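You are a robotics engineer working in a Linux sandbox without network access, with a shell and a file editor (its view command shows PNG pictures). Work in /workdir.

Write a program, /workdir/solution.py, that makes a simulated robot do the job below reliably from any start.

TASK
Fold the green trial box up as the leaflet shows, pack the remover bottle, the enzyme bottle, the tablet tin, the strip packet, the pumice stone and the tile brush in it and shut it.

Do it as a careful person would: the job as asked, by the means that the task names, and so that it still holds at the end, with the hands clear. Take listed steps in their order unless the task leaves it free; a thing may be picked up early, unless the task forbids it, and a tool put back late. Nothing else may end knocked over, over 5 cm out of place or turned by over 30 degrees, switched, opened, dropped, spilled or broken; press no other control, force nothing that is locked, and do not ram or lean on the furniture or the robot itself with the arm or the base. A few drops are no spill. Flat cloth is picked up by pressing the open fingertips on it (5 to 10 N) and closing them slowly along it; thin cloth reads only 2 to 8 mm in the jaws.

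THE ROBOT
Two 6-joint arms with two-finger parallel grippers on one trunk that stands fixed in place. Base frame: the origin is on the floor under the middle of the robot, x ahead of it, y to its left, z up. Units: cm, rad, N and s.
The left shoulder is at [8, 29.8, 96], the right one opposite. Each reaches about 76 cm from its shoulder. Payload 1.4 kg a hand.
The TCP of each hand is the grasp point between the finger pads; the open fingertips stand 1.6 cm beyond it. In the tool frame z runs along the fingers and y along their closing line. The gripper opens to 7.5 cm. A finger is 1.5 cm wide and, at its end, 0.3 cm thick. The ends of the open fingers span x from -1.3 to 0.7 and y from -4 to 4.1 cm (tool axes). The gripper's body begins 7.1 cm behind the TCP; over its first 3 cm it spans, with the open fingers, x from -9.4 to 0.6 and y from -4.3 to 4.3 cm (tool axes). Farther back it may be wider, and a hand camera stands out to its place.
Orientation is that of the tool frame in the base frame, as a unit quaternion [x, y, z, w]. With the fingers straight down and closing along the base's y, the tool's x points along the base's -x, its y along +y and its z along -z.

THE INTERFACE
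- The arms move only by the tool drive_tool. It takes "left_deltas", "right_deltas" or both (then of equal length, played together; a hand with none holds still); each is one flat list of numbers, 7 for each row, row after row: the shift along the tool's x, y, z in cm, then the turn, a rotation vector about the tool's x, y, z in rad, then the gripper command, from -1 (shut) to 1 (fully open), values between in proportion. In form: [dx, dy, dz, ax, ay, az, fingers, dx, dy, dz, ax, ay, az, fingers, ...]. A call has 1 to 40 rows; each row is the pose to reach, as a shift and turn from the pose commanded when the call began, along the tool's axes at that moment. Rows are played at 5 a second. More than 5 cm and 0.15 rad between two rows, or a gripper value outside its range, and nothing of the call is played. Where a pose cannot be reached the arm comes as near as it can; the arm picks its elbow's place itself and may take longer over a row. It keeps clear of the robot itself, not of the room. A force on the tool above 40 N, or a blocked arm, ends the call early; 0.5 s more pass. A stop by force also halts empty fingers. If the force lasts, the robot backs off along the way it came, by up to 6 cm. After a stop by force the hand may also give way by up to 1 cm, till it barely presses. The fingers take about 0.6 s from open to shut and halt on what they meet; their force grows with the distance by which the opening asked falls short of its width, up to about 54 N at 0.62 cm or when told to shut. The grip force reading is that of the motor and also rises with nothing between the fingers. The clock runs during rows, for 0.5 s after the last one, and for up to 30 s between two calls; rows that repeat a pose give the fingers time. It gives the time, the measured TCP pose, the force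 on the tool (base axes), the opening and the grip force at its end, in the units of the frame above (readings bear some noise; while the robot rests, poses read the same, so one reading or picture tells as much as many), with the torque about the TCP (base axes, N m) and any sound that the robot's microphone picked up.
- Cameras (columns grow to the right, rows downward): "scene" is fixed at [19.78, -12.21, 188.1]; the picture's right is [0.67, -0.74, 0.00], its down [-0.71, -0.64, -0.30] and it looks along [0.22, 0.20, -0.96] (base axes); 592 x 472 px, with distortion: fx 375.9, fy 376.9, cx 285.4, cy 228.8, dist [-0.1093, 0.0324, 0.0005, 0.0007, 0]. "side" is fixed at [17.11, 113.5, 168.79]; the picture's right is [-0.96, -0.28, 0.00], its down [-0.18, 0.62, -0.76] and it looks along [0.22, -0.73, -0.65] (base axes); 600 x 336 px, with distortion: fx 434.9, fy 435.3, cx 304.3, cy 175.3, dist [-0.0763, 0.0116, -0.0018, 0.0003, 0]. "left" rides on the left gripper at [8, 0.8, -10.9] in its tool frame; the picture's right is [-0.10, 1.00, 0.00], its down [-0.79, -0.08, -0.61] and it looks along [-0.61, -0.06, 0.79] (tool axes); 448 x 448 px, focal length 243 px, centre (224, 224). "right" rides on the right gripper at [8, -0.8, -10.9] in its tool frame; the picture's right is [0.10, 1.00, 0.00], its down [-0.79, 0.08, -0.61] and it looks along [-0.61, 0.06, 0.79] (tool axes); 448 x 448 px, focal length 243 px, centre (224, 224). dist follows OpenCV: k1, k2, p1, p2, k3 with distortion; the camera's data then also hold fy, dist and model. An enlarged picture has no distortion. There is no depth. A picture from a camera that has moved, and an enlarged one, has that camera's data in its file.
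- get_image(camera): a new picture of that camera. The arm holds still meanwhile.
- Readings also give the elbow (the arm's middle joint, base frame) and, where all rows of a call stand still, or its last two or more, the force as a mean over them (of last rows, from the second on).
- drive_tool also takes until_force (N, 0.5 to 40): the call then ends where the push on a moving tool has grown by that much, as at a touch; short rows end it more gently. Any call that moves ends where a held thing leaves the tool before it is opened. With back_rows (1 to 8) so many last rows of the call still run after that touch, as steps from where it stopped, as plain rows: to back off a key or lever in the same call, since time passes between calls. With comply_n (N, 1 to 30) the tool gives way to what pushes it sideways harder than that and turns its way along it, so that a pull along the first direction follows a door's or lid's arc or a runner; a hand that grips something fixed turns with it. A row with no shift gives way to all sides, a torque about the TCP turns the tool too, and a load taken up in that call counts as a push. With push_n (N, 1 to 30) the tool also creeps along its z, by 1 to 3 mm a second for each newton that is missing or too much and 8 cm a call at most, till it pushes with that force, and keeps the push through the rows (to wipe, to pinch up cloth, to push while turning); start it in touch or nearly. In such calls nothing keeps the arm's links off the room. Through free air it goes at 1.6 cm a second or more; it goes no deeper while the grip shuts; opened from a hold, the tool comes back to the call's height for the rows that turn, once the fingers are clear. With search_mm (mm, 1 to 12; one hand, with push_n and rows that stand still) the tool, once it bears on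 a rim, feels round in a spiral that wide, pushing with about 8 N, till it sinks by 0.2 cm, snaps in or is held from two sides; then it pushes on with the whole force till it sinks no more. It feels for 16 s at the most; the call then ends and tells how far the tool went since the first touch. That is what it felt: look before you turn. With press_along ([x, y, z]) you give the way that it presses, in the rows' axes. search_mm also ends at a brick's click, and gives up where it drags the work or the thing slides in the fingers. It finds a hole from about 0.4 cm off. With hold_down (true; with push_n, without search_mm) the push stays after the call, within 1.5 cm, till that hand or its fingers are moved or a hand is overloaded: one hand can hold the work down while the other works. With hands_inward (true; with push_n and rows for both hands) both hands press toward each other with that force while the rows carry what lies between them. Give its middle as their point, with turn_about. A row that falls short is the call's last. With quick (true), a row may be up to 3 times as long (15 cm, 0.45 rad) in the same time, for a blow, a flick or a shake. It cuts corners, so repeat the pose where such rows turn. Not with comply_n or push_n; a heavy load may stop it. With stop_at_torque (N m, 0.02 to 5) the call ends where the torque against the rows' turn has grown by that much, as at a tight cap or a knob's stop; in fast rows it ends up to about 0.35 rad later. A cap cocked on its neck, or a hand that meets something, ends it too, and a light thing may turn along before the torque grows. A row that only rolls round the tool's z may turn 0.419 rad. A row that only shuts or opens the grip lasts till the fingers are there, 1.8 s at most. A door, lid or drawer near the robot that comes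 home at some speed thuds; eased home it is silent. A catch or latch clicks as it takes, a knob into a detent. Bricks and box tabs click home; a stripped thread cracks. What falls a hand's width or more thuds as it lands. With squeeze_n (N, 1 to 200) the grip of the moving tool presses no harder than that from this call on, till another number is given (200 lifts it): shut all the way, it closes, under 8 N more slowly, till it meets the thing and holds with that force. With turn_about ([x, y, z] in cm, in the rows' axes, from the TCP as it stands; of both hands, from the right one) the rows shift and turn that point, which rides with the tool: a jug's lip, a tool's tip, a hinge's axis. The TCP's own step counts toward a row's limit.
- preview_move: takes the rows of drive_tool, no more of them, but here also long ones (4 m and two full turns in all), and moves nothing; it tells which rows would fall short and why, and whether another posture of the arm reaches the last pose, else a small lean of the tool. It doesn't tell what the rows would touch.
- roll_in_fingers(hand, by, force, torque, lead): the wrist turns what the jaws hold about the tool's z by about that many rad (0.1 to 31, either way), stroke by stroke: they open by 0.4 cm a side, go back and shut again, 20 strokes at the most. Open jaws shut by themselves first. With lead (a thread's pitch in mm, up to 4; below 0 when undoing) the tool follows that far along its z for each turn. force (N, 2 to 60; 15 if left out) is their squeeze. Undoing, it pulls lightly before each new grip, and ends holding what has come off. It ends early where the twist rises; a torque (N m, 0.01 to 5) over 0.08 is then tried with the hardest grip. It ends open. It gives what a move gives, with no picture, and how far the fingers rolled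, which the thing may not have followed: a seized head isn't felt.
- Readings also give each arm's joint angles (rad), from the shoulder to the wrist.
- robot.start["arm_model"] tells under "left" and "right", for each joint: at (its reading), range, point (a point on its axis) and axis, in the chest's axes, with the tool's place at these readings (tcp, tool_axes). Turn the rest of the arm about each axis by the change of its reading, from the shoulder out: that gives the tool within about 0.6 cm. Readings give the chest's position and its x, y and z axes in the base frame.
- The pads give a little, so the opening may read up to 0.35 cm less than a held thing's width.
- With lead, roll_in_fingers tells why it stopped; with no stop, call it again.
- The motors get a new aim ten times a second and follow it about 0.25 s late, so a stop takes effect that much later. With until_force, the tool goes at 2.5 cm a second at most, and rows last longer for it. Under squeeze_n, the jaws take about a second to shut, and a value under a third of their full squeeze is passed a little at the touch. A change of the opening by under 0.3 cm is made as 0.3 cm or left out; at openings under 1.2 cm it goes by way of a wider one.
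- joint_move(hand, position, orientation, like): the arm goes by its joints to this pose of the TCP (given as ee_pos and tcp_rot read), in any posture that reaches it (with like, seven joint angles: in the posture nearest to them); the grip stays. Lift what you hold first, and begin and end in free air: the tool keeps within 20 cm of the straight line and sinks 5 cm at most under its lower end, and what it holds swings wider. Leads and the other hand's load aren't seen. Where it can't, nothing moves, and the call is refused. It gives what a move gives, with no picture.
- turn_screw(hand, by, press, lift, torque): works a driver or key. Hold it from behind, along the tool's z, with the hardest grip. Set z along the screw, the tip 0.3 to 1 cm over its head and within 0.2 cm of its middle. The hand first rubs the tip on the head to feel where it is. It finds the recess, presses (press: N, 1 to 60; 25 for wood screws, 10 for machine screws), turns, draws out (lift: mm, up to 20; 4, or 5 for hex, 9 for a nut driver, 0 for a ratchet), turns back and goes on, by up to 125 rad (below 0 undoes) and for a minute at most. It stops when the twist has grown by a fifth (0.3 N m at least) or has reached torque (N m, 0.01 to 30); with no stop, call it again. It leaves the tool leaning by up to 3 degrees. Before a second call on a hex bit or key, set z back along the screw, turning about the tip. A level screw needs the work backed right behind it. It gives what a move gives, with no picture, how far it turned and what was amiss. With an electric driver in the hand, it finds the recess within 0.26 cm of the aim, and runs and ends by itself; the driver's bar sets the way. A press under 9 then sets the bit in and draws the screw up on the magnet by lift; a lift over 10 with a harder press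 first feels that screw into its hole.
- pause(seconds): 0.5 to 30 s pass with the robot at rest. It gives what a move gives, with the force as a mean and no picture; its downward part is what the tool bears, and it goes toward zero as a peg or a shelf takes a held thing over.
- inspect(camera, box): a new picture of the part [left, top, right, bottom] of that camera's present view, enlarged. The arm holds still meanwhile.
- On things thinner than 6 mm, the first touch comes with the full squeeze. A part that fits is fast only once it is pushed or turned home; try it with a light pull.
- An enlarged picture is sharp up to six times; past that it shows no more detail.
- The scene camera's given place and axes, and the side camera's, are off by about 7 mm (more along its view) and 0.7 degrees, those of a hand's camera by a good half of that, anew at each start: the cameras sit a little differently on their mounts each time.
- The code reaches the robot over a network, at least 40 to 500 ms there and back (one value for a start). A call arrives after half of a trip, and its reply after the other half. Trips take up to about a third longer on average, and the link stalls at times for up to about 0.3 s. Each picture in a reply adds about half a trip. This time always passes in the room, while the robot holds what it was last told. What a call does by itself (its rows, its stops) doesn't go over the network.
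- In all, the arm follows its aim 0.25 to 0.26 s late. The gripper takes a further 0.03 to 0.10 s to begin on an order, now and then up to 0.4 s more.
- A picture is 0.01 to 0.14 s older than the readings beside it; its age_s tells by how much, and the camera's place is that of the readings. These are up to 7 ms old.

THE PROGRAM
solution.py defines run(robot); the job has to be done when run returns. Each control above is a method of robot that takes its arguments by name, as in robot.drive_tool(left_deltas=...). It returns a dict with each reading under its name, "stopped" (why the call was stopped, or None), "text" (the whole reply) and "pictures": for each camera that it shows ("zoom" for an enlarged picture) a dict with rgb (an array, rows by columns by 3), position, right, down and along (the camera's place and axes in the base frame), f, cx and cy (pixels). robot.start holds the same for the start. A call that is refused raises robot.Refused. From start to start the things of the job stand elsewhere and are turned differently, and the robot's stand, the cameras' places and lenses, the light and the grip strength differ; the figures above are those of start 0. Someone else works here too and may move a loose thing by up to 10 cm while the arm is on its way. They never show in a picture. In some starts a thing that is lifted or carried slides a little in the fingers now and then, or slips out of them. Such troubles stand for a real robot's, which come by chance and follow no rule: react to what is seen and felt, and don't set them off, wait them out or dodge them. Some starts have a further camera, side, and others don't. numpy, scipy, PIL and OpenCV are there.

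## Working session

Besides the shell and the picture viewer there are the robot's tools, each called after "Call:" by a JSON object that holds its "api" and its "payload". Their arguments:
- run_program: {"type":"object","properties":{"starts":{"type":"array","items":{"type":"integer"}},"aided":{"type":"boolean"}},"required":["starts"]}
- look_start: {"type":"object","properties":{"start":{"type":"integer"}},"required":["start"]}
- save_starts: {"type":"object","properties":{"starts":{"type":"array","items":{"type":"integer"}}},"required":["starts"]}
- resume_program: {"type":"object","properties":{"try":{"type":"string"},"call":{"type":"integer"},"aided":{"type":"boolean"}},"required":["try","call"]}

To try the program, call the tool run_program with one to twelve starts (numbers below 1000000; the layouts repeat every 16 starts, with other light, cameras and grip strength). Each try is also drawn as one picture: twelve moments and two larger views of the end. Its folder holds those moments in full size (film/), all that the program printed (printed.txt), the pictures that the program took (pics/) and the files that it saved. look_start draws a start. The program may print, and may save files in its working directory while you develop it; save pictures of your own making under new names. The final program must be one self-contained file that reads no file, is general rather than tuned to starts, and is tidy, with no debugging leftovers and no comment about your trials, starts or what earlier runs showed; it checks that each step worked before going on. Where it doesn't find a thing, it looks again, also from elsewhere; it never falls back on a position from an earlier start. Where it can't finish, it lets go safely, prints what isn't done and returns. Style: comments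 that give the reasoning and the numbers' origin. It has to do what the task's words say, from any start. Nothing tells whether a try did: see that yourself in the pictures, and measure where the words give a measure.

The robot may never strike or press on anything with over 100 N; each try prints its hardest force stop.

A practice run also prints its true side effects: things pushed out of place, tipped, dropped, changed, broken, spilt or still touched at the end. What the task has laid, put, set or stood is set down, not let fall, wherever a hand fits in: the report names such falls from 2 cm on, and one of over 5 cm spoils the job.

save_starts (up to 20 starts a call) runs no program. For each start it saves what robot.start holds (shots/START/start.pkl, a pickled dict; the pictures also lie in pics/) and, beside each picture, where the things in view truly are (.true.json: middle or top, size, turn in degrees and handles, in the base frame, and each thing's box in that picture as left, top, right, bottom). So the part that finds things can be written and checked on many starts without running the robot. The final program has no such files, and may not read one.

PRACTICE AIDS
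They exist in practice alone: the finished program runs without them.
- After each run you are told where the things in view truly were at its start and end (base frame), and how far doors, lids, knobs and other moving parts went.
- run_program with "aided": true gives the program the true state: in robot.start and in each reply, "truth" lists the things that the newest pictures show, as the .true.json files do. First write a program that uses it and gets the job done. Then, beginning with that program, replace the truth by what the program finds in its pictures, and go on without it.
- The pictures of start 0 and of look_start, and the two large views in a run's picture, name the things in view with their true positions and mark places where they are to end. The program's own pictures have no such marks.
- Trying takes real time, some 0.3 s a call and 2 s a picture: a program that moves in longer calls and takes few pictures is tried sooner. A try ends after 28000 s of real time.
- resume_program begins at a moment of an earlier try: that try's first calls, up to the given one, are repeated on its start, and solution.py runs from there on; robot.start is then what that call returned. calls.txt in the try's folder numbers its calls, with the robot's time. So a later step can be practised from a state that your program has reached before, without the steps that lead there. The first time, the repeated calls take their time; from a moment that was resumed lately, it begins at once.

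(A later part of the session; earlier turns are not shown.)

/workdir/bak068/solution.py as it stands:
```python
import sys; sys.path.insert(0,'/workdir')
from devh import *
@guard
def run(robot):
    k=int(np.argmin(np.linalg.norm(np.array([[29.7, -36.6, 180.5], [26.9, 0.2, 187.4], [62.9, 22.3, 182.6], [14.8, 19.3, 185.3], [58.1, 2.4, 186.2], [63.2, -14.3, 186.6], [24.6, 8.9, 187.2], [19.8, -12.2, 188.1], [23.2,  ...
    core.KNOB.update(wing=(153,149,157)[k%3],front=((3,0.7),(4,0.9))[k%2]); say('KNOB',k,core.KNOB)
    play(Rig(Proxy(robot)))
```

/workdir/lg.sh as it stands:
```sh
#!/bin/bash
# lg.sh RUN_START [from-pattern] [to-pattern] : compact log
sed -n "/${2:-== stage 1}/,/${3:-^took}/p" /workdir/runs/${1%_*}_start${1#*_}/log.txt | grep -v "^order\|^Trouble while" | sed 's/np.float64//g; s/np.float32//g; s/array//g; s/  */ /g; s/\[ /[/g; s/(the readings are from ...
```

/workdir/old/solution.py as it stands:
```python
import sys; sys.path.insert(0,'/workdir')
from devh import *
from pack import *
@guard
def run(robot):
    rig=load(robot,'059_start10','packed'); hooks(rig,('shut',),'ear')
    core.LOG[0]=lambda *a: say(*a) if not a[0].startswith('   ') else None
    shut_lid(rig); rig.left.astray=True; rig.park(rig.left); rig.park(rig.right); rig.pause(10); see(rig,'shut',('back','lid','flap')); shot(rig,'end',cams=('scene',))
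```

```bash
cd /workdir && cat rig.py
```

```text
from vis import *

NO_FORCE = np.zeros(6)
PARK = np.array([-0.8, 0.1, 1.6, 1.3, 1.57, 0.0])
LAG_MIDDLE = np.array([0, -2, -3, 1, 0, 0]) / 1000
LAG_HALF = np.array([5.5, 27, 16, 11, 13, 13]) / 1000
BACKLASH = np.array([3, 1, 0.5, 1, 2, 1.5]) / 1000
Body = namedtuple("Body", "centres aimed radii slack")
Choice = namedtuple("Choice", "result score margin swept")
NO_CHOICE = Choice(None, -99, -99, None)
ARM_GAP = 1.2
BALL = np.array([5.5 * unit(d) for d in product((-1, 0, 1), repeat=3) if any(d)])


def mutual_gap(a, b):
    return (np.minimum(cdist(a.centres, b.centres), cdist(a.aimed, b.aimed)) - a.radii[:, None] - b.radii).min()


class Hand(Arm):
    def __init__(self, name, start):
        super().__init__(start["arm_model"][name], np.array(start["chest position"]))
        self.name = name
        self.side = 1 if name == "left" else -1
        self.way = np.zeros(6)
        self.q = np.array(start[name + "_joint angles"])[JOINTS]
        self.goal, self.sent = self.q.copy(), self.q.copy()
        self.opening = self.width = start[name + "_width"]
        self.force, self.felt = NO_FORCE, np.zeros(3)
        self.set_error(np.zeros(18))
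        eye, axes = pose_of(start["pictures"][name])
        R = Rotation.from_quat(start[name + "_tcp_rot"]).as_matrix()
        self.mount = R.T @ (eye - start[name + "_ee_pos"]), R.T @ axes
        self.load, self.astray = None, False

    def set_error(self, x):
        self.error = np.array(x)
        self.base_turn, self.camera_turn = rotmat(x[6:9]), rotmat(x[15:18])
        self.base_shift = self.points[0] - self.base_turn @ self.points[0] + x[9:12]

    def true_chain(self, q):
        p, R, points, axes = self.chain(q + self.error[:6])
        B = self.base_turn
        return B @ p + self.base_shift, B @ R, points @ B.T + self.base_shift, axes @ B.T

    def pose(self, q):
        return self.true_chain(q)[:2]

    def ik(self, p, R):
        q = self.inverse(self.base_turn.T @ (p - self.base_shift), self.base_turn.T @ R)
        return None if q is None else q - self.error[:6]

    def reach(self, p, R):
        """Joint angles for a pose on a line; it may be missed by 1 cm of reach or by 0.1 rad at a stop."""
        for short in (0, 0.5, 1):
            q = self.ik(p - short * unit(p - self.points[1]), R)
            if q is not None and np.abs(np.clip(q, *self.limits.T) - q).max() < 0.1:
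                return q
        raise Trouble(f"the {self.name} arm can't reach {np.round(p, 1)}")

    def links_now(self):
        return self.q - self.way * BACKLASH

    def now(self):
        return self.pose(self.links_now())

    def camera(self, q):
        p, R = self.pose(q)
        return p + R @ (self.mount[0] + self.error[12:15]), R @ self.mount[1] @ self.camera_turn

    def push(self, q, load):
        """How far the joints' aims must lie beyond q for the tool to exert this force (N) and moment about the TCP (N cm)."""
        if not load.any():
            return 0.0
        p, _, points, axes = self.true_chain(q)
        return (cross(axes, p - points) @ load[:3] + axes @ load[3:]) / 100 / STIFFNESS

    def hardness(self, q):
        """Upright stiffness at the TCP (N/cm): the higher, the more the joints' friction upsets a light touch."""
        p, _, points, axes = self.true_chain(q)
        J = cross(axes, p - points).T
        return np.linalg.inv(J / (100 * STIFFNESS) @ J.T)[2, 2]

    def body(self, q, width, force=NO_FORCE):
        """The arm's spheres where they truly are, and where the controller takes its aim to be."""
        aim = q + self.push(q, force)
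        chain = self.chain(aim)
        (centres, radii), (aimed, _) = spheres(self.true_chain(q), width), spheres(chain, width)
        stretch = np.abs(self.links[1:3]).sum() - np.linalg.norm(cross(chain[2][3] - chain[2][1], chain[3][1]))
        stops = min(np.minimum(a - self.limits[:, 0], self.limits[:, 1] - a).min() for a in (q, aim)) - 0.03
        shoulder = (np.linalg.norm(aimed[:-10, :2] - self.points[0][:2], axis=1) - radii[:-10]).min() - 4
        return Body(centres, aimed, radii, min(20 * stops, 2 * stretch - 0.5, shoulder, plate_gap(aimed, radii) - 0.9, plate_gap(centres, radii) + 0.3))

    def body_now(self):
        return self.body(self.goal, self.opening, self.force)

    def solids(self, whole=True):
        """Convex solids that enclose the fingers and the rest of the hand, and those for the links."""
        p, R, points, _ = self.true_chain(self.links_now())
        half = self.width / 2
        finger = np.array([(x, half + y, z) for xs, ys, z in (((-1.2, 1), (-0.3, 0.6), 1.9), ((-6.5, 1), (-0.3, 2.2), -3), ((-9, 1), (-0.3, 3), -7)) for x in xs for y in ys])
        parts = [finger, finger * [1, -1, 1], list(product((-9.8, 1.2), (-7, 7), (-5, -9)))]
        if whole:
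            parts += [list(product((-8.6, 0), (-4.2, 4.2), (-9, -20))), list(product((0, 11), (-2.2, 2.2), (-8.5, -14)))]
        return [np.array(part) @ R.T + p for part in parts] + [np.vstack([a + BALL, b + BALL]) for a, b in zip(points[:4], points[1:5]) if whole]


class Frame:
    """Axes that lie on the table."""

    def __init__(self, x=0.0, y=0.0, yaw=0.0):
        self.place(x, y, yaw)

    def place(self, x, y, yaw):
        self.p, self.yaw, self.R = np.array([x, y, TABLE]), yaw, turn(UP, yaw)

    def at(self, *place):
        return self.p + self.R @ np.array(place, float)

    def local(self, points):
        return (points - self.p) @ self.R


def apart(a, b):
    """How far (cm) two places of the box lie apart at its walls."""
    return np.linalg.norm(a.p - b.p) + 15 * abs(wrap(a.yaw - b.yaw))


def panel_cloud(outline, spacing=0.9):
    polygon = np.array(outline, np.float32)
    lo, hi = polygon.min(0), polygon.max(0)
    grid = [(u, v) for u in np.linspace(lo[0], hi[0], int((hi[0] - lo[0]) / spacing) + 2)
            for v in np.linspace(lo[1], hi[1], int((hi[1] - lo[1]) / spacing) + 2)]
    return np.array([(u, v, 0) for u, v in grid if cv2.pointPolygonTest(polygon, (float(u), float(v)), True) > -0.2])


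PANEL_CLOUDS = {name: panel_cloud(panel[3]) for name, panel in PANELS.items()}


class Box(Frame):
    def __init__(self, x, y, yaw, angles=()):
        super().__init__(x, y, yaw)
        self.angles = dict(angles)

    def seen_from(self, view):
        return view.R.T @ self.R, view.R.T @ (self.p - view.p)

    def plates(self):
        """The panels' corners in the box frame."""
        return faces(np.eye(3), np.zeros(3), panel_poses(self.angles))

    def cloud(self, names=PANELS):
        poses = panel_poses(self.angles)
        return np.vstack([PANEL_CLOUDS[n] @ poses[n][0].T + poses[n][1] for n in names]) @ self.R.T + self.p


class To:
    """A waypoint: where a point of the tool is to be, the tool's orientation, its opening and the force it exerts."""

    def __init__(self, hand, place, R, point, width, force, rows):
        self.hand, self.place, self.R, self.point = hand, place, R, point
        self.width, self.force, self.rows = width, np.r_[force, cross(R @ point, force)], rows

    def joints(self):
        return self.hand.ik(self.place - self.R @ self.point, self.R)


def leaning(azimuth, tilt, spin):
    """Tool orientation with the hand leaning tilt degrees toward azimuth; spin 0 puts the camera on that side too."""
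    return turn(UP, rad(azimuth)) @ turn(V, rad(tilt)) @ turn(UP, rad(spin)) @ frame(-UP, -V)


def tip_corners(width):
    return np.array([(x, s * (width / 2 + t), TIP) for x in (-0.85, 0.65) for t in (0, 0.3) for s in (1, -1)])


def lowest(R, width):
    """The fingertip's corner that is nearest the table, in the tool frame."""
    C = tip_corners(width)
    return C[np.argmin(C @ R[2])]


class Finger:
    """A point of a hand, steered in a frame on the table."""

    def __init__(self, hand, frame, R, width=0.0, point=None):
        self.hand, self.frame, self.R, self.width = hand, frame, R, width
        self.point = lowest(R, width) if point is None else np.array(point, float)
        self.level, self.trim = 0.0, np.zeros(3)

    def to(self, place, force=(0, 0, 0), rows=1, R=None, width=None, point=None):
        F = self.frame
        return To(self.hand, F.at(*(place + self.trim)) + self.level * UP, F.R @ (self.R if R is None else R),
                  self.point if point is None else np.array(point, float), self.width if width is None else width,
                  F.R @ np.array(force, float), rows)

    def where(self, point=None):
        p, R = self.hand.now()
        return self.frame.local(p + R @ (self.point if point is None else point)) - self.level * UP


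class Cloud:
    def __init__(self, *parts):
        self.tree = cKDTree(np.vstack([*parts, [0, 0, -1000]]))

    def gap(self, centres, radii):
        return (self.tree.query(centres, distance_upper_bound=12)[0] - radii).min()


def subdivided(rows):
    """The rows with others put between them, so that no step passes the drive's limits of 5 cm and 0.15 rad."""
    fine = {hand: [(hand.sent, hand.opening, hand.goal, hand.way, hand.force)] for hand in rows}
    for step in zip(*rows.values()):
        parts = 1
        for hand, row in zip(rows, step):
            (p0, R0), (p1, R1) = hand.chain(fine[hand][-1][0])[:2], hand.chain(row[0])[:2]
            parts = max(parts, int(max(np.linalg.norm(p1 - p0) / 4.6, np.linalg.norm(rotvec(R0.T @ R1)) / 0.14)) + 1)
        for hand, row in zip(rows, step):
            last = fine[hand][-1]
            fine[hand] += [tuple(a + (b - a) * i / parts for a, b in zip(last, row)) for i in range(1, parts + 1)]
    return {hand: r[1:] for hand, r in fine.items()}


class Rig:
    def __init__(self, robot):
        self.robot = robot
        self.hands = {h: Hand(h, robot.start) for h in HANDS}
        self.left, self.right = self.hands["left"], self.hands["right"]
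        self.left.other, self.right.other = self.right, self.left
        self.fixed = {c: View(p) for c, p in robot.start["pictures"].items() if c not in HANDS}
        self.box = self.holder = self.edge = self.reply = None
        self.clicks = self.strokes = 0
        self.obstacles, self.items, self.wood = {}, {}, {}
        self.laid, self.tumbled, self.overbent, self.ajar = set(), set(), {}, True
        self.chance = np.random.default_rng(1)

    def call(self, control, **arguments):
        try:
            reply = getattr(self.robot, control)(**arguments)
        except self.robot.Refused as refusal:
            raise Trouble(f"{control} was refused: {refusal}") from refusal
        self.clicks += str(reply.get("heard")).count("click")
        return reply

    def read(self, reply):
        self.reply = reply
        for h, hand in self.hands.items():
            hand.q = np.array(reply[h + "_joint angles"])[JOINTS]
            hand.width = reply[h + "_width"]
            hand.felt = np.array(reply.get(h + "_mean force", reply[h + "_wrist_force"]))

    def pause(self, seconds):
        self.read(self.call("pause", seconds=seconds))

    def play(self, paths, rest=2, **options):
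        """paths: hand -> rows of (joint angles, opening, force)."""
        count = max(map(len, paths.values())) + rest
        rows = {}
        for hand, path in paths.items():
            last, way, rows[hand] = hand.links_now(), hand.way, []
            for q, width, force in path + [path[-1]] * (count - len(path)):
                way = np.clip(way + (q - last) / 0.002, -1, 1)
                sent = q + LAG_MIDDLE + way * (LAG_HALF + BACKLASH) + hand.push(q, force)
                rows[hand].append((np.clip(sent, hand.limits[:, 0] + 0.005, hand.limits[:, 1] - 0.005), width, q, way, force))
                last = q
        while rows[hand]:
            rows = self.send(subdivided(rows), options)

    def send(self, rows, options):
        """Play as many of the rows as one call takes; returns those that are left."""
        deltas = {}
        for hand, r in rows.items():
            p0, R0 = hand.chain(hand.sent)[:2]
            flat = []
            for row in r[:40]:
                p, R = hand.chain(row[0])[:2]
                flat += [*(R0.T @ (p - p0)), *rotvec(R0.T @ R), np.clip(row[1] / 3.75 - 1, -1, 1)]
            deltas[hand.name + "_deltas"] = [float(x) for x in flat]
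        reply = self.call("drive_tool", **deltas, **options)
        self.read(reply)
        stopped, row = reply["stopped"], re.search(r"row (\d+)", reply["stopped"] or "")
        played = int(row[1]) if row else 40
        for hand, r in rows.items():
            hand.sent, hand.opening, hand.goal, hand.way, hand.force = r[:played][-1]
        left = {hand: r[played:] for hand, r in rows.items()}
        short = [f"{k}: {v}" for k, v in reply.items() if "out of reach" in k]
        (stopped or short) and log("STOP", stopped, short, [(h.name, h.felt, round(mutual_gap(h.body_now(), h.other.body_now()), 1), round(h.body_now().slack, 1)) for h in self.hands.values()])
        if stopped:
            # A stop sets the commanded poses of both hands to the measured ones.
            count = max(map(len, left.values())) + 1
            for hand in self.hands.values():
                rest = [(hand.sent, hand.opening, hand.goal, hand.way, hand.force)] + left.get(hand, [])
                left[hand] = rest + rest[-1:] * (count - len(rest))
                hand.sent, hand.goal, hand.force, hand.astray = hand.q.copy(), hand.q.copy(), NO_FORCE, True
            # Card that gives way between the fingers is taken for a thing that has dropped out of them.
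            if "left the tool" not in stopped or any(hand.load is not None for hand in rows):
                raise Trouble(stopped)
        for hand in rows:
            hand.astray |= any(line.startswith(hand.name) for line in short)
        if any(float(cm) > 1.5 for line in short for cm in re.findall(r"short by ([\d.]+) cm", line)):
            raise Trouble("a pose was out of reach")
        return left

    def line(self, hand, waypoints, speed):
        (p, R), width, force, point, rows = hand.pose(hand.goal), hand.opening, hand.force, waypoints[0].point, []
        place = p + R @ point
        for w in waypoints:
            spin = rotvec(R.T @ w.R)
            n = max(w.rows, int(np.ceil(max(np.linalg.norm(w.place - place), 12 * np.linalg.norm(spin)) / (speed / 5) - 1e-6)))
            for t in np.arange(1, n + 1) / n:
                r = R @ rotmat(t * spin)
                q = hand.reach(place + t * (w.place - place) - r @ (point + t * (w.point - point)), r)
                rows.append((q, width + t * (w.width - width), force + t * (w.force - force)))
            place, R, width, force, point = w.place, w.R, w.width, w.force, w.point
        return rows

    def move(self, *waypoints, speed=8.0, **options):
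        """Straight lines through the waypoints of one or both hands; speed in cm/s."""
        ways = {}
        for w in waypoints:
            ways.setdefault(w.hand, []).append(w)
        self.play({hand: self.line(hand, w, speed) for hand, w in ways.items()}, **options)

    def swing(self, routes, width):
        """Move in joint space through free air; routes: hand -> joint angles to pass through."""
        paths = {}
        for hand, stops in routes.items():
            paths[hand], last = [], hand.goal
            for q in stops:
                n = int(np.max(np.abs(q - last) / [.09, .09, .1, .13, .13, .135])) + 1
                steps = np.arange(1, n + 1) / n
                if q is stops[-1]:
                    steps = 1 - (1 - np.arange(1, n + 4) / (n + 3)) ** 1.5
                paths[hand] += [(last + t * (q - last), width, NO_FORCE) for t in steps]
                last = q
        self.play(paths, rest=2)

    def surroundings(self):
        return Cloud(*self.obstacles.values(), *([self.box.cloud()] if self.box else []))

    def travel(self, hand, q, width=None):
        """Swing to q by the first of several routes that keeps clear of everything."""
        width = hand.opening if width is None else width
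        wide = max(width, hand.opening)
        cloud, other = self.surroundings(), hand.other.body_now()

        def gaps(q):
            centres, _, radii, slack = body = hand.body(q, wide)
            if hand.load is not None:
                p, R = hand.pose(q)
                centres, radii = np.vstack([centres, hand.load @ R.T + p]), np.r_[radii, [1.0] * len(hand.load)]
            return np.array([cloud.gap(centres, radii), (centres[:, 2] - radii).min() - TABLE, mutual_gap(body, other) - 1, slack + 1.5])

        ends = [(end, np.minimum(gaps(end) - 0.3, 2.0)) for end in (hand.goal, q)]

        def shortfall(stops, enough):
            worst = 0.0
            for a, b in zip([hand.goal] + stops, stops):
                for t in np.linspace(0, 1, int(np.abs(b - a).max() / 0.05) + 2)[1:]:
                    at = a + t * (b - a)
                    need = np.minimum(*(least + 5 * np.abs(at - end).max() for end, least in ends))
                    worst = max(worst, (np.minimum(need, 2.0) - gaps(at)).max())
                    if worst > enough:
                        return worst
            return worst

        def lifted(q, height, back):
            p, R = hand.pose(q)
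            above = hand.ik(p + height * UP - back * R[:, 2], R)
            return [] if above is None else [np.clip(above, hand.limits[:, 0] + 0.06, hand.limits[:, 1] - 0.06)]

        def routes():
            yield []
            rng = np.random.default_rng(0)
            high = (hand.goal + q) / 2 * [1, 0, 0, 0, 0.5, 1] + [0, 0.05, 1.5, 1.0, 0.785, 0]
            for middle in [[], [high]] + [[high + rng.normal(0, [.4, .2, .3, .4, .3, .3])] for _ in range(25)]:
                for height, back in ((3, 3), (8, 0), (2, 8), (15, 0)):
                    yield lifted(hand.goal, height, back) + middle + lifted(q, height, back)

        best = 1e9, None
        for via in routes():
            best = min(best, (shortfall(via + [q], best[0]), via + [q]), key=lambda b: b[0])
            if best[0] <= 0:
                break
        log("   travel", hand.name, q, "vias", len(best[1]) - 1, "short", round(best[0], 1))
        if best[0] > 2.0:
            raise Trouble(f"the {hand.name} arm has no free way")
        self.swing({hand: best[1]}, width)
        if (hand.astray or np.abs(hand.q - q).max() > 0.06) and hand.body_now().slack > 1:
            with suppress(Trouble):
                self.realign(hand)

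    def realign(self, hand):
        """Rows count from the commanded pose, which a stop leaves unknown: a joint move sets it anew."""
        p, R = hand.chain(hand.sent)[:2]
        self.read(self.call("joint_move", hand=hand.name, position=p.tolist(), like=np.insert(hand.sent, 2, 0).tolist(),
                            orientation=Rotation.from_matrix(R).as_quat().tolist()))
        log("realign", 1000 * (hand.q - hand.goal))
        hand.astray = False

    def go(self, waypoint):
        q = waypoint.joints()
        if q is None or waypoint.hand.body(q, waypoint.width).slack < -1:
            raise Trouble(f"the {waypoint.hand.name} arm can't reach {np.round(waypoint.place, 1)}")
        other = waypoint.hand.other
        if not (self.holder and self.holder.hand is other) and mutual_gap(waypoint.hand.body(q, waypoint.width), other.body_now()) < 6:
            self.park(other)
        self.travel(waypoint.hand, q, waypoint.width)

    def park(self, hand):
        if np.abs(hand.goal - PARK).max() > 0.05:
            self.travel(hand, PARK)

    def back_off(self):
        """After trouble: stop pushing, let go of the card, and draw both hands back along their fingers."""
        hands = sorted(self.hands.values(), key=lambda hand: bool(self.holder) and self.holder.hand is hand)
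        self.holder = None
        for hand in hands:
            (p, R), hand.goal, hand.load = hand.now(), hand.links_now(), None
            here = To(hand, p, R, np.zeros(3), max(hand.opening, min(hand.width + 2, 7.5)), np.zeros(3), 4)
            for way in (UP - 6 * R[:, 2], 6 * UP, 2 * UP - 2 * R[:, 2]) if np.abs(hand.goal - PARK).max() > 0.2 else ():
                with suppress(Trouble):
                    self.move(here, To(hand, p + way, R, np.zeros(3), here.width, np.zeros(3), 1), squeeze_n=200)
                    break
        for hand in hands + hands[:1]:
            with suppress(Trouble):
                self.park(hand)

    def station(self, x, y, yaw, angles=()):
        """A place for the box, given relative to where the arms really stand."""
        postures = [(hand, hand.inverse(np.array([40, 0, 77]), leaning(180, 0, 0))) for hand in self.hands.values()]
        shift = np.mean([hand.pose(q)[0] - hand.chain(q)[0] for hand, q in postures], 0)
        leaflet = self.obstacles["leaflet"]
        foot = leaflet[np.abs(leaflet[:, 1]) < 15, 0].min(initial=99)
        return Box(min(x + shift[0], foot - 15), y + shift[1], rad(yaw), angles)

    def look(self, camera, box=None):
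        if box is None:
            reply = self.call("get_image", camera=camera)
        else:
            reply = self.call("inspect", camera=camera, box=[int(b) for b in box])
        view = View(next(iter(reply["pictures"].values())), self.wood.get(camera, WOOD))
        view.camera = camera
        if camera in HANDS:
            view.q = self.hands[camera].links_now()
            view.p, view.R = self.hands[camera].camera(view.q)
        else:
            view.p, view.R = self.fixed[camera].p, self.fixed[camera].R
        view.hide([np.array(list(product(*zip(*PLATE)))), *(solid for hand in self.hands.values() for solid in hand.solids(hand.name != camera))])
        return view

    def zoom(self, camera, points, margin=10):
        whole = self.fixed[camera]
        px = whole.project(points)
        return self.look(camera, [*np.clip(px.min(0) - margin, 0, whole.size - 60), *np.clip(px.max(0) + margin, 60, whole.size)])


class Site:
    """What a step's hands have to keep clear of: the walls may be touched by the fingers only."""

    def __init__(self, obstacles, walls=(), other=None):
        self.obstacles, self.walls, self.other = Cloud(*obstacles), Cloud(*walls), other

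    def rate(self, cost, result, waypoints):
        """The least room (cm) that these waypoints leave to stops, plate, table and obstacles, and what that is worth."""
        least, bodies = 9.0, []
        for w in waypoints:
            q = w.joints()
            if q is None:
                return NO_CHOICE
            centres, _, radii, slack = body = w.hand.body(q, w.width, w.force)
            least = min(least, slack, (centres[8:, 2] - radii[8:]).min() - TABLE - 0.3)
            if least > -1.5:
                least = min(least, self.obstacles.gap(centres, radii) - 0.5, self.walls.gap(centres[8:], radii[8:]),
                            mutual_gap(body, self.other) - ARM_GAP if self.other else 9)
            if least <= -1.5:
                return NO_CHOICE
            bodies.append(body)
        swept = Body(*(np.concatenate(part) for part in list(zip(*bodies))[:3]), least)
        return Choice(result, worth(least) - cost, least, swept)

    def rank(self, options):
        """options: (cost, result, waypoints)."""
        return sorted((c for c in (self.rate(*o) for o in options) if c.result is not None), key=lambda c: -c.score)

    def choose(self, options):
        best = NO_CHOICE
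        for option in sorted(options, key=lambda o: o[0]):
            if -option[0] <= best.score:
                break
            best = max(best, self.rate(*option), key=lambda c: c.score)
        return best


def chosen(choice, what):
    log("PLAN", what, round(choice.score, 1), round(choice.margin, 1))
    if choice.result is None:
        raise Trouble(f"the hands find no room to {what}")
    return choice.result


def worth(margin):
    return -2 * max(1.5 - margin, 0) - 8 * max(-margin, 0)


def pair(firsts, seconds, cost=lambda a, b: 0):
    """The best two choices, one of each ranked list, that keep clear of each other."""
    best = NO_CHOICE
    for a in firsts:
        for b in seconds:
            if a.score + b.score <= best.score:
                break
            score = a.score + b.score - cost(a.result, b.result)
            if score > best.score:
                gap = mutual_gap(a.swept, b.swept) - ARM_GAP
                if gap > -1 and score + worth(gap) > best.score:
                    best = Choice((a.result, b.result), score + worth(gap), min(a.margin, b.margin, gap), None)
    return best
```

```bash
cd /workdir && W=170 ./lg.sh 070_128 | tail -n +91 | head -70; cat runs/070_start128/printed.txt | tail -12; cat build.py; cat solution.py stub.py
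```

```text
 item enzyme bottle 0.88 [-0.1 -0.1] -1
 took 4.16 [0.59 -0.2 -0. ] [0.71 -0.24 -0. ]
 set 4.16 [0.11 -0.1 0.02] [0.09 0.36 -0. ] [-1.53 -0.34 6.27]
 item enzyme bottle 0.89 [0.15 -0. ] 0
 observe 0 ['scene', 'left'] 224 [0.95 1. ] [0.09 0.07] inf [0.01 -0.04] -0.0
 [178 t542] est [41.99 8.54] -30.3 {} err None TRUE 
STEP move the blank @178 t542 21:51
PLAN move the blank -1.2 1.5
 observe 0 ['scene', 'left', 'right'] 268 [0.99 1. 0.99] [0.06 0.06] inf [0. 0.03] -0.1
 [182 t552] est [41.99 8.57] -30.5 {} err None TRUE 
 gripped right [10.15 0. 3.4 ] 0.2
 carried [0.07 0.01 0.14]
 observe 0 ['scene', 'right'] 226 [1. 0.91] [0.07 0.08] inf [-0.15 0.23] -0.7
 [188 t567] est [44.52 -12.19] 2.3 {} err None TRUE 
STEP fold the near side @188 t567 21:52
PLAN raise the near side -5.9 1.3
side left [-10.15 7. 0. ] [0.08 0.97 -0.25] [0.3 -0.26 -0.92]
 hold right [2. -6. 0.] [-0.97 -0.2 -0.15] [7.51 0.78 22.97]
 observe 0 ['scene', 'left'] 136 [1. 1.] [0.05 0.07] inf [0.09 -0.02] 0.3
 [193 t585] est [44.6 -12.21] 2.5 {} err None TRUE 
 down [-0.18 0.37 -0.29] level 0.0
 observe 0 ['scene', 'left'] 135 [1. 1.] [0.05 0.08] 16.1 [0.43 0.14] -2.7
 [198 t599] est [45.04 -12.07] -0.1 {'near': 0} err None TRUE 
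 down [-0.22 0.24 0.04] level -0.29
 observe 0 ['scene', 'left'] 144 [1. 1.] [0.06 0.08] 24.5 [0.48 0.06] -2.5
 [203 t614] est [45.52 -12.01] -2.6 {'near': 1} err None TRUE 
 down [-0.25 0.33 0.02] level -0.25
STOP stopped in row 14 (right hand): the force on the tool passed its limit at 40 N  [] [('left', ([0. , 0.4, -0.4]), (3.3), (8.8)), ('right', ([0.8, 0.1, 0.8]), (3.3), (
TROUBLE stopped in row 14 (right hand): the force on the tool passed its limit at 40 N 
realign [-1. -13. -33. 25. 10. 26.]
realign [-1. -6. -5. 19. 20. -5.]
 observe 0 ['scene'] 202 [0.95] [0.11 0.09] 25.9 [0.63 -0.11] -3.6
 [212 t642] est [46.15 -12.12] -6.2 {'near': 3, 'nBE': -6, 'nFE': 0} err None TRUE 
plan -1 [(([46.15, -12.12]), -6), (([39.67, -0.43]), 3)]
STEP put the tablet tin aside @212 t642 21:55
aside tablet tin [71.1 -15.1] [56.15 36. ]
PLAN take the tablet tin -99 -99
TROUBLE the hands find no room to take the tablet tin
 observe 0 ['scene'] 205 [0.96] [0.11 0.09] inf [0.01 -0.01] -0.0
 [213 t642] est [46.16 -12.13] -6.2 {} err None TRUE 
STEP put the tablet tin aside @213 t642 21:57
aside tablet tin [71.1 -15.1] [56.16 36. ]
PLAN take the tablet tin -99 -99
TROUBLE the hands find no room to take the tablet tin
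 observe 0 ['scene'] 205 [0.96] [0.11 0.09] inf [-0. -0.] 0.0
 [214 t642] est [46.15 -12.13] -6.2 {} err None TRUE 
STEP put the tablet tin aside @214 t642 21:58
aside tablet tin [71.1 -15.1] [56.15 36. ]
PLAN take the tablet tin -99 -99
TROUBLE the hands find no room to take the tablet tin
 observe 0 ['scene'] 207 [0.96] [0.11 0.09] inf [-0. 0.] -0.0
 [215 t642] est [46.15 -12.13] -6.2 {} err None TRUE 
STEP put the tablet tin aside @215 t642 22:00
aside tablet tin [71.1 -15.1] [56.15 36. ]
PLAN take the tablet tin -99 -99
TROUBLE the hands find no room to take the tablet tin
 observe 0 ['scene'] 206 [0.96] [0.11 0.09] inf [0.02 0. ] 0.0
 [216 t642] est [46.17 -12.12] -6.2 {} err None TRUE 
Beginning the stage again: couldn't put the tablet tin aside
TROUBLE again couldn't put the tablet tin aside
plan -1 [(([46.17, -12.12]), -6), (([39.67, -0.43]), 3)]
STEP put the tablet tin aside @216 t642 22:02
aside tablet tin [71.1 -15.1] [56.17 36. ]
PLAN take the tablet tin -99 -99
TROUBLE the hands find no room to take the tablet tin
 observe 0 ['scene'] 209 [0.96] [0.12 0.09] inf [0.01 -0. ] 0.0
 [217 t642] est [46.18 -12.13] -6.1 {} err None TRUE 
STEP put the tablet tin aside @217 t642 22:03
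aside tablet tin [71.1 -15.1] [56.18 36. ]
PLAN take the tablet tin -99 -99
"""build.py [out] : join the modules and comments.txt into one self-contained file"""
import ast,re,sys,textwrap,tokenize,io
W=120
MODS='core vis rig calib things fold lid pack job'.split()
src={m:open(f'/workdir/{m}.py').read() for m in MODS}
src['core']=re.sub(r'LOG = .*?(?=class Trouble)','',src['core'],flags=re.S)
def strip(s):
    out=[l for l in s.split('\n') if not re.match(r'\s*(\(stopped or short\) and )?(log|peek)\(',l) and not re.match(r'from (%s) import \*'%'|'.join(MODS),l)]
    return '\n'.join(out).strip('\n').split('\n')
L={m:strip(s) for m,s in src.items()}
def fill(text,ind,pre): return textwrap.wrap(' '.join(text.split()),W,initial_indent=ind+pre,subsequent_indent=ind+pre,break_on_hyphens=False)
def docstring(text,ind):
    paras=[' '.join(p.split()) for p in text.split('\n\n')]
    if len(paras)==1 and len(ind+paras[0])+6<=W: return [ind+'"""'+paras[0]+'"""']
    out=textwrap.wrap(paras[0],W,initial_indent=ind+'"""',subsequent_indent=ind,break_on_hyphens=False)
    for p in paras[1:]: out+=['']+fill(p,ind,'')
    return out+[ind+'"""']
head=None; titles={}
blocks=re.split(r'^(?=[@>=!])',open('/workdir/comments.txt').read(),flags=re.M)
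for b in blocks:
    if not b.strip(): continue
    first,_,text=b.partition('\n'); text=text.strip(); op,arg=first[0],first[1:]
    if op=='!': head=docstring(text,''); continue
    if op=='@': m=arg; titles[m]=text; continue
    hits=[i for i,l in enumerate(L[m]) if (re.match(r'\s*(def|class) %s\b'%arg,l) if op=='=' else arg in l and not l.lstrip().startswith('#'))]
    assert len(hits)==1,(m,first,len(hits))
    i=hits[0]; ind=re.match(r' *',L[m][i])[0]
    if op=='>': L[m][i:i]=fill(text,ind,'# ')
    else:
        j=i+1
        if L[m][j].lstrip().startswith('"""'):
            while not (L[m][j].rstrip().endswith('"""') and (j>i+1 or len(L[m][j].strip())>3)): j+=1
            j+=1
        L[m][i+1:j]=docstring(text,ind+'    ')+([''] if L[m][i].lstrip().startswith('class') and j==i+1 else [])
lines=head+['']
for m in MODS:
    if titles[m]: lines+=['# '+'-'*(W-2),*fill(titles[m],'','# '),'# '+'-'*(W-2),'']+(['']*L[m][0].startswith(('def ','class ')))
    lines+=L[m]+['','']
text=re.sub(r'\n{4,}','\n\n\n','\n'.join(lines)).rstrip('\n')+'\n'
def rewrap(text):
    """break one over-long line; docstrings are refilled"""
    lines=text.split('\n'); stack=[]; cands={}; toks=list(tokenize.generate_tokens(io.StringIO(text).readline)); prev=None; fdepth=0
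    for t in toks:
        r=t.start[0]-1; name=tokenize.tok_name[t.type]
        if t.type==tokenize.STRING and t.string.startswith('"""') and any(len(l)>W for l in lines[r:t.end[0]]):
            lines[r:t.end[0]]=docstring(textwrap.dedent(t.string[3:-3]).strip(),' '*t.start[1]); return '\n'.join(lines)
        if stack and not fdepth and prev and prev.end[0]==t.start[0] and t.string not in ')]}':
            pen={'for':0,'if':0.3,'else':0.5,'and':0.3,'or':0.3}.get(t.string) if t.type==tokenize.NAME else None
            if prev.string==',' and not stack[-1][2]: pen=0.6
            if pen is None and t.string in'+-' and t.start[1]>prev.end[1] and prev.string not in(',','(','[','='): pen=1.5
            if pen is not None: cands.setdefault(r,[]).append((len(stack)+pen,t.start[1],stack[-1][1]))
        elif not stack and not fdepth and prev and prev.end[0]==t.start[0] and prev.type not in(tokenize.INDENT,tokenize.DEDENT) and t.start[1]>prev.end[1] and t.string in('and','or','else','+'):
            cands.setdefault(r,[]).append((1.2+(t.string=='+'),t.start[1],None))
        fdepth+=(name=='FSTRING_START')-(name=='FSTRING_END')
        if t.type==tokenize.OP and t.string in'([{': stack.append([t.string,t.end[1],False])
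        elif t.type==tokenize.OP and t.string in')]}': stack.pop()
        elif stack and t.string in('for','lambda'): stack[-1][2]=True
        elif stack and t.string in('in',':'): stack[-1][2]=False
        prev=t
    for r,l in enumerate(lines):
        if len(l)>W and l not in STUCK:
            ind=len(l)-len(l.lstrip()); opts=[]
            for pen,col,al in cands.get(r,[]):
                a=ind+8 if al is None and l.lstrip().startswith(('if ','elif ','while ')) else ind+4 if al is None else al
                if col<=W-(2 if al is None else 0) and col>a+8: opts.append((pen+2.5*(a+len(l)-col>W)-col/300+max(a-60,0)/15,col,a,al))
            if not opts: STUCK.add(l); continue
            _,col,a,al=min(opts,key=lambda o:o[0]); lines[r:r+1]=[l[:col].rstrip()+(' \\' if al is None else ''),' '*a+l[col:]]
            return '\n'.join(lines)
STUCK=set()
def bare(t):
    tree=ast.parse(t)
    for n in ast.walk(tree):
        if isinstance(n,(ast.FunctionDef,ast.ClassDef,ast.Module)) and ast.get_docstring(n): n.body=n.body[1:]
    return ast.dump(tree)
before=bare(text)
while (t:=rewrap(text)): text=t
assert bare(text)==before
open(sys.argv[1] if len(sys.argv)>1 else '/workdir/final.py','w').write(text)
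tree=ast.parse(text); used=[n.id for n in ast.walk(tree) if isinstance(n,ast.Name) and isinstance(n.ctx,ast.Load)]+[n.attr for n in ast.walk(tree) if isinstance(n,ast.Attribute)]
names=[n.name for n in tree.body if hasattr(n,'name')]+[x.id for n in tree.body if isinstance(n,ast.Assign) for t in n.targets for x in ast.walk(t) if isinstance(x,ast.Name)]
print('lines',text.count('\n'),'stuck',len(STUCK),'twice',{n for n in names if names.count(n)>1},'unused',[n for n in names+[f.name for f in ast.walk(tree) if isinstance(f,ast.FunctionDef)] if n not in used and n not in('run','__init__')])
for f in ast.walk(tree):
    if isinstance(f,ast.FunctionDef):
        ld={n.id for n in ast.walk(f) if isinstance(n,ast.Name) and isinstance(n.ctx,ast.Load)}
        st={n.id for n in ast.walk(f) if isinstance(n,ast.Name) and isinstance(n.ctx,ast.Store)}|{a.arg for a in f.args.args}
        if st-ld-{'_','self'}: print(' unused in',f.name,st-ld-{'_','self'})
for l in STUCK: print(len(l),l[:100])
import sys; sys.path.insert(0,'/workdir')
from devh import *
@guard
def run(robot):
    rig=Rig(Proxy(robot)); say(os.getcwd())
    if os.getcwd().rstrip('/').endswith(('140','129','143')): rig.overbent={1:False,-1:False}; say('KNOB again')
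    play(rig)
import sys; sys.path.insert(0,'/workdir')
from devh import *
@guard
def run(robot):
    play(Rig(Proxy(robot)))
```

```bash
cd /workdir && cat comments.txt
```

```text
!
Fold the flat green blank into its box, pack the six things in it and shut it.

The order is the leaflet's: sides up, four ears in, front wall up, inner wall rolled over till its tabs click, back
wall up, the lid's wings and flap in; then the things go in as listed and the lid is shut.

Three facts shape the program. The arms' readings are off by centimetres at the fingertips while the card is 2.5 mm
thick, so each arm is first calibrated on the blank, whose outline is known. The joints are soft and their friction
hides small forces, so a force isn't sensed but exerted, by aiming the joints beyond the contact. And a crease keeps
only about 0.6 of the angle at which it was held, so every fold is overbent and held for a while. After each step a
model of the box is fitted to new pictures, and the step is repeated until the fold or the thing is seen in place.

Units are cm, N and rad; fold angles, and the leans that a hand is given, are in degrees. The box's frame has its
origin on the table under the middle of the box's floor, u across toward the far side, v toward the lid and z up.
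@core
>TABLE = 74.0
The table's height. Cameras and arms are all fitted to the blank lying at this height, so they agree on it.
=rotvec
Rotation vector of a matrix; OpenCV's conversions are many times quicker than scipy's for single rotations.
=cross
As np.cross, without its overhead, which would take up most of the planning time.
>JOINTS = [0
The readings list seven angles, of which the third is always zero.
>STIFFNESS = np
Of the joints' position loops (N m/rad), from how far each gives under the load that its motor reports.
>UPRIGHT = np
Upper arm upright, forearm level, fingers straight down: the posture in which the links' lengths are read off.
>TIP = 1.3
The fingertips are given as 1.6 cm beyond the TCP, but bear on a surface as if they ended at 1.3.
=Arm
The kinematics that the robot gives for one arm: a yaw joint, three parallel pitch joints, a roll and a spin.
=chain
The TCP's place and orientation, and each joint's point and axis, at these joint angles.
>HAND_SPHERES = np
Spheres (x, y, z, radius in the tool frame) round the camera's stalk, the jaws' rail, the motor and one finger, from the
gripper's given spans and its pictures.
>PLATE = np
Opposite corners of the plate in front of the chest. The controller keeps even the commanded pose clear of it; this
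box and the spheres' radii match what preview_move allows to 0.4 cm.
=spheres
Centres and radii of the spheres of a whole arm; the first eight are the fingers'.
@vis
The box's shape, and how it and other solids are fitted to pictures
>CARD = 0.25
The card's thickness, as the jaws read it.
=_panels
name -> (parent, a point of its crease, the crease's direction, outline), measured on pictures of the flat blank.
=_rim
Points along all panels' outlines: the panel's number, the point and the outline's direction there.
>WOOD = np
Colours are compared as tints: log(green / red) and log(blue / red), less those of the table. That takes out brightness
and shade. WOOD is the table's own pair in a camera without a cast, and CARD_TINT is the green card's tint.
=View
A picture with its camera. tint holds each pixel's tint and card whether it is green card (1) or not (-1); both are nan
where the picture can't tell.
>logs[..., 0] = np.where
Where red is clipped it is at least as strong as on the table; where all is clipped, take it for white.
>dark = max(
The robot's dark grey parts tell nothing of what lies behind them. The hand cameras look into deeper shade, so their
limit is lower.
>self.card = np.where
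The limit, 0.27, lies between the green tints of table (0) and card (0.47). What is bluer than that is the brush.
=sample
An image's values at these pixels; nan outside it.
>Outline = namedtuple
Rim points: where they lie on the flat blank, on which panel, their pixels and normals, and the pixels per cm there.
>grazed = [
A face that a distant camera sees within 15 degrees of edge-on shows mostly its brown cut edge, so it is left out.
>sums = np.cumsum
An edge is a step from half a centimetre of card to as much that isn't; of several, the nearer is preferred.
>green = across(view.tint[..., 0], line, s)
The edge lies where the tint is half way between its two sides, which places it to a fraction of a pixel.
=align
Fit parameters so that the box's outline lies on the edges seen.

state(x) gives (R, t, panel poses) for each view; start and spread are the parameters' prior. Edges are sought within
each of the spans (cm) in turn, and those that miss by much count less. The fit tells how many points of the outline
could be seen, and what share of them has card on the inside and none outside.
>trust = np.concatenate
One view's errors are mostly common to its points, so it counts as 25 points of 0.25 cm at the most.
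@rig
Moving the arms
>PARK = np
Raised and turned outward, where an arm hides nothing and is out of the other's way.
>LAG_MIDDLE = np
Friction leaves each joint short of its aim by LAG_MIDDLE plus or minus LAG_HALF, according to the way it came (rad;
commanded less measured angle in slow moves). The link trails its motor by BACKLASH more, as the hand's camera shows.
>Body = namedtuple
slack is the room (cm) that a posture leaves to the joints' stops, the end of the reach and the chest plate.
>ARM_GAP = 1.2
Kept between the two arms' spheres beyond what the controller demands, for the joints' lag.
>BALL = np
Points round a link's axis, at the links' radius.
=Hand
An arm with its calibration and its state.

q holds the measured joint angles, goal those that the links should have and sent those commanded to get there; way is
the direction in which each joint last turned. load holds the points of a carried thing in the tool frame. astray says
that the controller's commanded pose may differ from sent.
=set_error
x: six joint offsets, the turn and the shift of the arm's base, the shift and the turn of the camera on its mount.
>stops = min(
A joint's 0.05 rad from its stop count as 1 cm of room.
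=Box
The box's place and its fold angles by panel; a panel that isn't listed lies flat with its parent.
=Finger
A point of a hand, steered in a frame on the table; by default the fingertip's lowest corner.

level is the height at which the fingertip has found the table, and trim makes up for a miss that the readings show.
=where
Where the point is now, by the joints' readings.
=Cloud
Points to keep clear of.
=Rig
The robot, and all that is known of the room.

holder is the finger that holds the box, edge the x of the table's near edge and wood each camera's colour of the
table. laid names the things that have been set down properly, and tumbled those that have ever slipped.
=play
Drive through paths (hand -> rows of joint angles, opening and force), then stand for rest rows.

Each aim is set beyond its goal by the friction's lag, and by what the joints must give to exert the force.
>n = max(w.rows
Rows are played at 5 a second; a turn counts as the way of a point 12 cm out, about where the camera is.
>n = int(np.max(np.abs(q - last)
At most these steps (rad) a row keep within the drive's limits. The end is eased so that the soft arm doesn't overshoot.
>ends = [(end
A route should keep 2 cm from everything, but near its ends no more than the ends themselves do.
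=station
A place for the box, given relative to where the arms really stand.

The flat far side reaches 15 cm from the box's middle, and has to stay short of the leaflet's foot.
=look
A new view, in which the robot itself is blanked out.
=zoom
An enlarged view of these points from a fixed camera.
=choose
The best option; a score is never above minus the cost, so the dear ones need not be rated.
=worth
Room of 1.5 cm covers the joints' lag. Less is charged for, and overlap of the generous spheres much more.
@calib
Finding the box, and calibrating cameras and arms on it
>ERROR_PRIOR = np
Spreads of the errors (in the order of Hand.set_error) that add up to the given 2 to 6 degrees at the fingertips, and
those of a fixed camera's mount, given as about 7 mm and 0.7 degrees.
>EYE, SIGHT =
The hand's camera in the tool frame, and the middle of that part of its view which the fingers leave free.
>LEAFLET_WIDTH = 44
The leaflet stands on the table behind the box: 44 cm wide, 31 long and leaning back by 32 degrees.
>LID_STATES =
Where a lid can come to rest: shut, on its flap, on its wings, or sprung open.
>PLAN = np
The table within the arms' reach, as a grid.
>angles = np.arange(-51
The angles at which a fold can rest: only ears get bent backward, when their side is overbent.
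>scores = -np.minimum
Where the pictures can't decide, the angle that was expected wins.
>locate(box, [view for view in views if
Someone may move a loose thing by up to 10 cm.
=sees_box
Whether a fair part of the box lies in the free part of a hand camera's view.
=observe
Find where the box is now and how far these folds stand; returns how far it has moved.

The first look is from the scene camera and the free hands, one of them along way if that is given. While the fit stays
unclear, the side camera is added, then a hand's view from above, and at last the arms are taken out of the way.
>if fit.share > 0.7 - 0.03
Shade and neighbouring things spoil up to a quarter of a true outline; a wrong fit matches far less of it.
=find_room
A score for the leaflet, the leaflet as a cloud of points, and the x of the table's near edge.

The leaflet's foot is a strip of paper with wood before and beside it; the edge is where wood and card begin.
=survey_poses
Postures from which the hand's camera sees the blank, as unlike each other as can be, so that all 18 errors show.
=survey
Fit the arm's errors to pictures of the blank that its camera takes from a dozen postures.

That brings the fingertips to within about 2 mm. The fit is worthless if the blank was moved meanwhile, so that is checked.
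>rig.edge = rooms
The edge is taken 1 cm farther in than it is seen, so that no fingertip is set on its very brink.
@things
Finding the things
>TINTS = dict
The tints of what there is to see, read from pictures: cut is the card's brown edge, pale stands for white and grey, and
lilac is purple under glare.
=block
Points that fill a block of this size standing on the origin.
>Kind = namedtuple
size is length, width and height; solids make up the shape; mark gives the colours that tell a thing from the others, and
the least share of it that they cover. spot is its place on the box's floor (17.6 x 14.6 cm between ears and wings), and
across the way in which the jaws close there. The spots leave the fingers 1 cm beside each thing when its turn comes.
>TUMBLED_SHARE = 0.7
A thing on its side fills about this much of the shape that it has when lying flat.
>score /= 0.5 if on_card
A thing in view scores 0.8 or more on the table, and 0.6 or more on the card, which shares some of its greens.
@fold
Folding the tray
=ramp
Tool orientation with one pad facing the box as a ramp.

The jaws close along out, lean tips the hand toward out, slant leans it along the edge, camera first, and flip (1 or -1)
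says which way round it is.
=sweep
Push a panel round its crease; returns the angle reached.

Each aim lies just ahead of where the finger has really got to, and the push grows by up to most (N) while it lags.
>if give < 0.18
The controller takes a wrist joint that is 0.2 rad off its aim for blocked.
=hold
Press the box down with a fingertip, and feel that it bears.
=touch_down
Set a fingertip on the table, which tells its true level; returns the force that keeps it there.

The joints' friction makes it land up to 1 cm off: then it hops once. If it sinks past the table's level, the table ends
short of it, and it works in free air.
=stroke
Waypoints that lift a flat panel by a fingertip's friction on its cut edge, and then let it spring back.

Nothing gets under flat card. But a crease yields at about 0.3 N m, which is 6 N at a side's edge, and pad on card has a
friction of about 0.45, so a push of 16 N toward the crease carries that lift. ease is the share of the forces that is
left at the top. The stroke ends at no force, since a call that ends under a sideways load counts as blocked.
=pry
One stroke. It begins about 1 cm off the edge, and a little nearer or farther each time that it has to be repeated.
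=side_arc
A side is 5.15 cm high. The finger stays near its edge at first, as card won't slide up a loaded pad, and then moves inward.
=side_workers
Ranked ways for this hand to raise a side: with the pad of one open finger, leaning so that its tip meets the edge.
=plan_side
The best pair of a hand that raises the side and one that holds the floor down.

The holder needs 21 N for friction to keep the blank still, leans 8 N against the push, and stands near its line so that
the blank doesn't turn.
=fold_side
Pry a side off the table, get the pad under it, push it over as far as it goes and let it spring back upright.
>while (angle := rig.box.angles.get(name, 0)) < 13
At 13 degrees the edge stands 1.2 cm high, enough for a fingertip.
>if arc.angle(finger.where()) > angle + 50
A finger that met no card has been carried far ahead by its own push.
>for push in (12, 15, 18)
To rest at 90 degrees the side has to be held at 150. From 135 on its ears bear on the floor and must be bent back too.
>rig.pause(10)
The crease takes its set within about 10 s.
=overhang
How far a fingertip stands out from its pad's end in a level direction, and how much farther the finger does for each cm
above. The pad is 1.5 cm wide; the finger's back edge rises at 45 degrees, and it thickens by 0.27 cm per cm.
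=fold_ear
Swing an ear in with the pad of an open finger, from behind where the overbent side can have left it to 155 degrees.

The push is low, 1.8 cm up, and the finger must not overhang the ear: a push on its top tips the side inward, and the ear
then jams on the floor.
=nudge_side
Push a side upright till its ears meet the floor.

Folding its ears leaves a side leaning out by some degrees, and their corners would then stand in the way of the inner wall.
=raise_front
Pry the blank's front end off the table, slide a pad under it as a ramp, and lift it upright.

The end is 11.14 cm from the front crease. Its two further creases would curl under a push on the edge, so the pad lifts
it from below, 7.4 cm out, leaning by about 45 degrees.
>box.angles.update(front=46
Held at 87 degrees, the front springs back to about half of that, and the pry leaves the next crease a little bent.
=roll_over
Roll the inner wall over the ears till its tabs drop into the floor's slots.

One finger pushes the panel over the top and down inside while the other comes to back the front wall. They end in a
grip that leans by 15 degrees: an upright one would squeeze the wall's top together and lift the tabs off the floor.
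>course = [(*arc.at(a)
The inner fingertip's way: v, z, opening, lean and force. It follows the panel as that turns about the wall's top,
5.3 cm high at v = -9.15; the double wall is 0.85 cm thick.
>rig.move(to(-8.4, 1.0, 1.25
Drag the inner wall down, so that the tabs pass the slots' lips.
>v = -17.1 - tips
Press the wall's top, at v = -8.55, with shut fingers; the aim is mirrored about it to make up for the miss seen above it.
@lid
Folding the back and the lid, and shutting it
>WALL_GRIP = np
The latched front wall is stiff enough to serve as a handle; a grip of 35 N, low down, leaves the latch alone.
=take_wall
Grip the front wall; the opening tells that both its layers are between the pads.
=tip_tray
Fold the back crease by tipping the tray up about it while the lid stays on the table.

Lifting the back instead would bend the lid's crease only, since the long lid weighs it down.
>box.angles["back"] = 0.33
The lid's weight keeps the back at about a third of that angle till it is shut.
=pinch
Slide the open jaws over a panel and shut them on it.
=fold_wing
Pinch a wing from the lid's end and roll it over.

Held at 154 degrees it rests at about 89; below 85 it would land on the side's top instead of entering the box. The lid
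may be lifted meanwhile, to keep the hand off the table.
=fold_flap
Pinch the flap and tip it over.

Held at 125 degrees it rests at about 70. That is short of square on purpose: it has to be sprung in as the lid comes
down, and then presses on the front wall and keeps the lid shut.
=miss
How far the hand is off a waypoint, in the box's axes.
=shut_lid
Swing the lid over, tuck its flap in behind the front wall and press it home.

The left hand pushes the lid up and over while the right keeps the tray down. Then the right's open jaws take the lid's
front corner as in a V, one finger on the lid and one on the flap, and the left becomes a stop behind the back wall.
Closing the V bends the flap in; lowering it enters the flap.
>course = [(45, 5
The pusher's way: back's angle, lid's angle, v of the point pushed and force. It moves toward the crease as the lid comes
over, which leaves the corner free for the other hand.
>if miss(push(*course[-1]), box)[2]
A lid whose wings have entered gives way; one that rests on them keeps the finger up.
>trim = np.zeros(3)
At 112 degrees the flap's end lies about 1 cm behind the front wall, so the hand has to be right to a third of that.
>rig.move(vee(79, 95
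The lower finger rises off the flap before the jaws open, or it would drag the box along.
@pack
Packing
>GRIP_HEIGHT = 0.7
Of the fingertips: the pads then cover most of a thing 2 cm high, and the joints' lag doesn't bring them onto the table.
=height
A leaning hand has one finger lower, and the more so the wider it is opened.
=in_box
Whether a thing's middle lies within the walls.
=plan_item
The best grasp that serves both to take a thing and to set it down; upright and in the middle if the arms allow.

play is how much wider than the thing the jaws come down: less in the box, where its neighbours are near.
>for plate in box.plates()
Walls between the camera and the thing hide part of it.
>for reach, most, least in
First close by, then as far as someone may have moved it. In the box, neighbours of like colour lower the score.
>rig.move(g.take(0, play), g.take(0, 0.6, 3)
25 N holds any of these things many times over and dents none.
=set_down
Lower a thing till it bears on the ground with 2 N, and only then open, by no more than the neighbours allow.
=transfer
Take a thing to the place that target() gives, and see where it has come to lie.

The box is looked at again with the thing above it. If the way is barred the thing is put back; if it slips, it is
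sought anew from where the hand was.
>return np.linalg.norm(rig.box.local(item.p)[:2] - kind.spot)
The wings hang at u = 9.6 and the flap at v = -8.
@job
The job
>WORK_PLACE, WING_PLACE
Places (x, y, yaw) at which the arms' reach, their stops and the chest plate leave most room for each part of the job.
For the wings the tray is also pitched up by 20 degrees, which brings the lid's end within the left wrist's range.
=persist
Repeat a step till it is seen to be done.
=crease
Repeat a step till this fold is seen to rest at more than least degrees.
=plan_sides
Which side to raise next, and the places that the blank is to pass.

Each side can be reached only in some places. The flat blank can't be dragged, as the table holds it as well as a finger
does; so one side is raised where the blank lies, and then serves as a handle. Places that have failed count less.
=clear_way
Put aside the things that the blank or the hands would run into.
=fold_ears
An upright ear is edge-on from above, so it is checked from a hand that looks at its face.
=latch_front
The tabs can't be seen, but they click as they take.
=pack
Pack the things in their order, then see that all of them are still in place.
=shut
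Back and lid together turn by 180 degrees; within 14 of that the flap is in, and only wants pressing.
>except Exception as trouble
Whatever has gone wrong, the hands are to let go and draw back.
```

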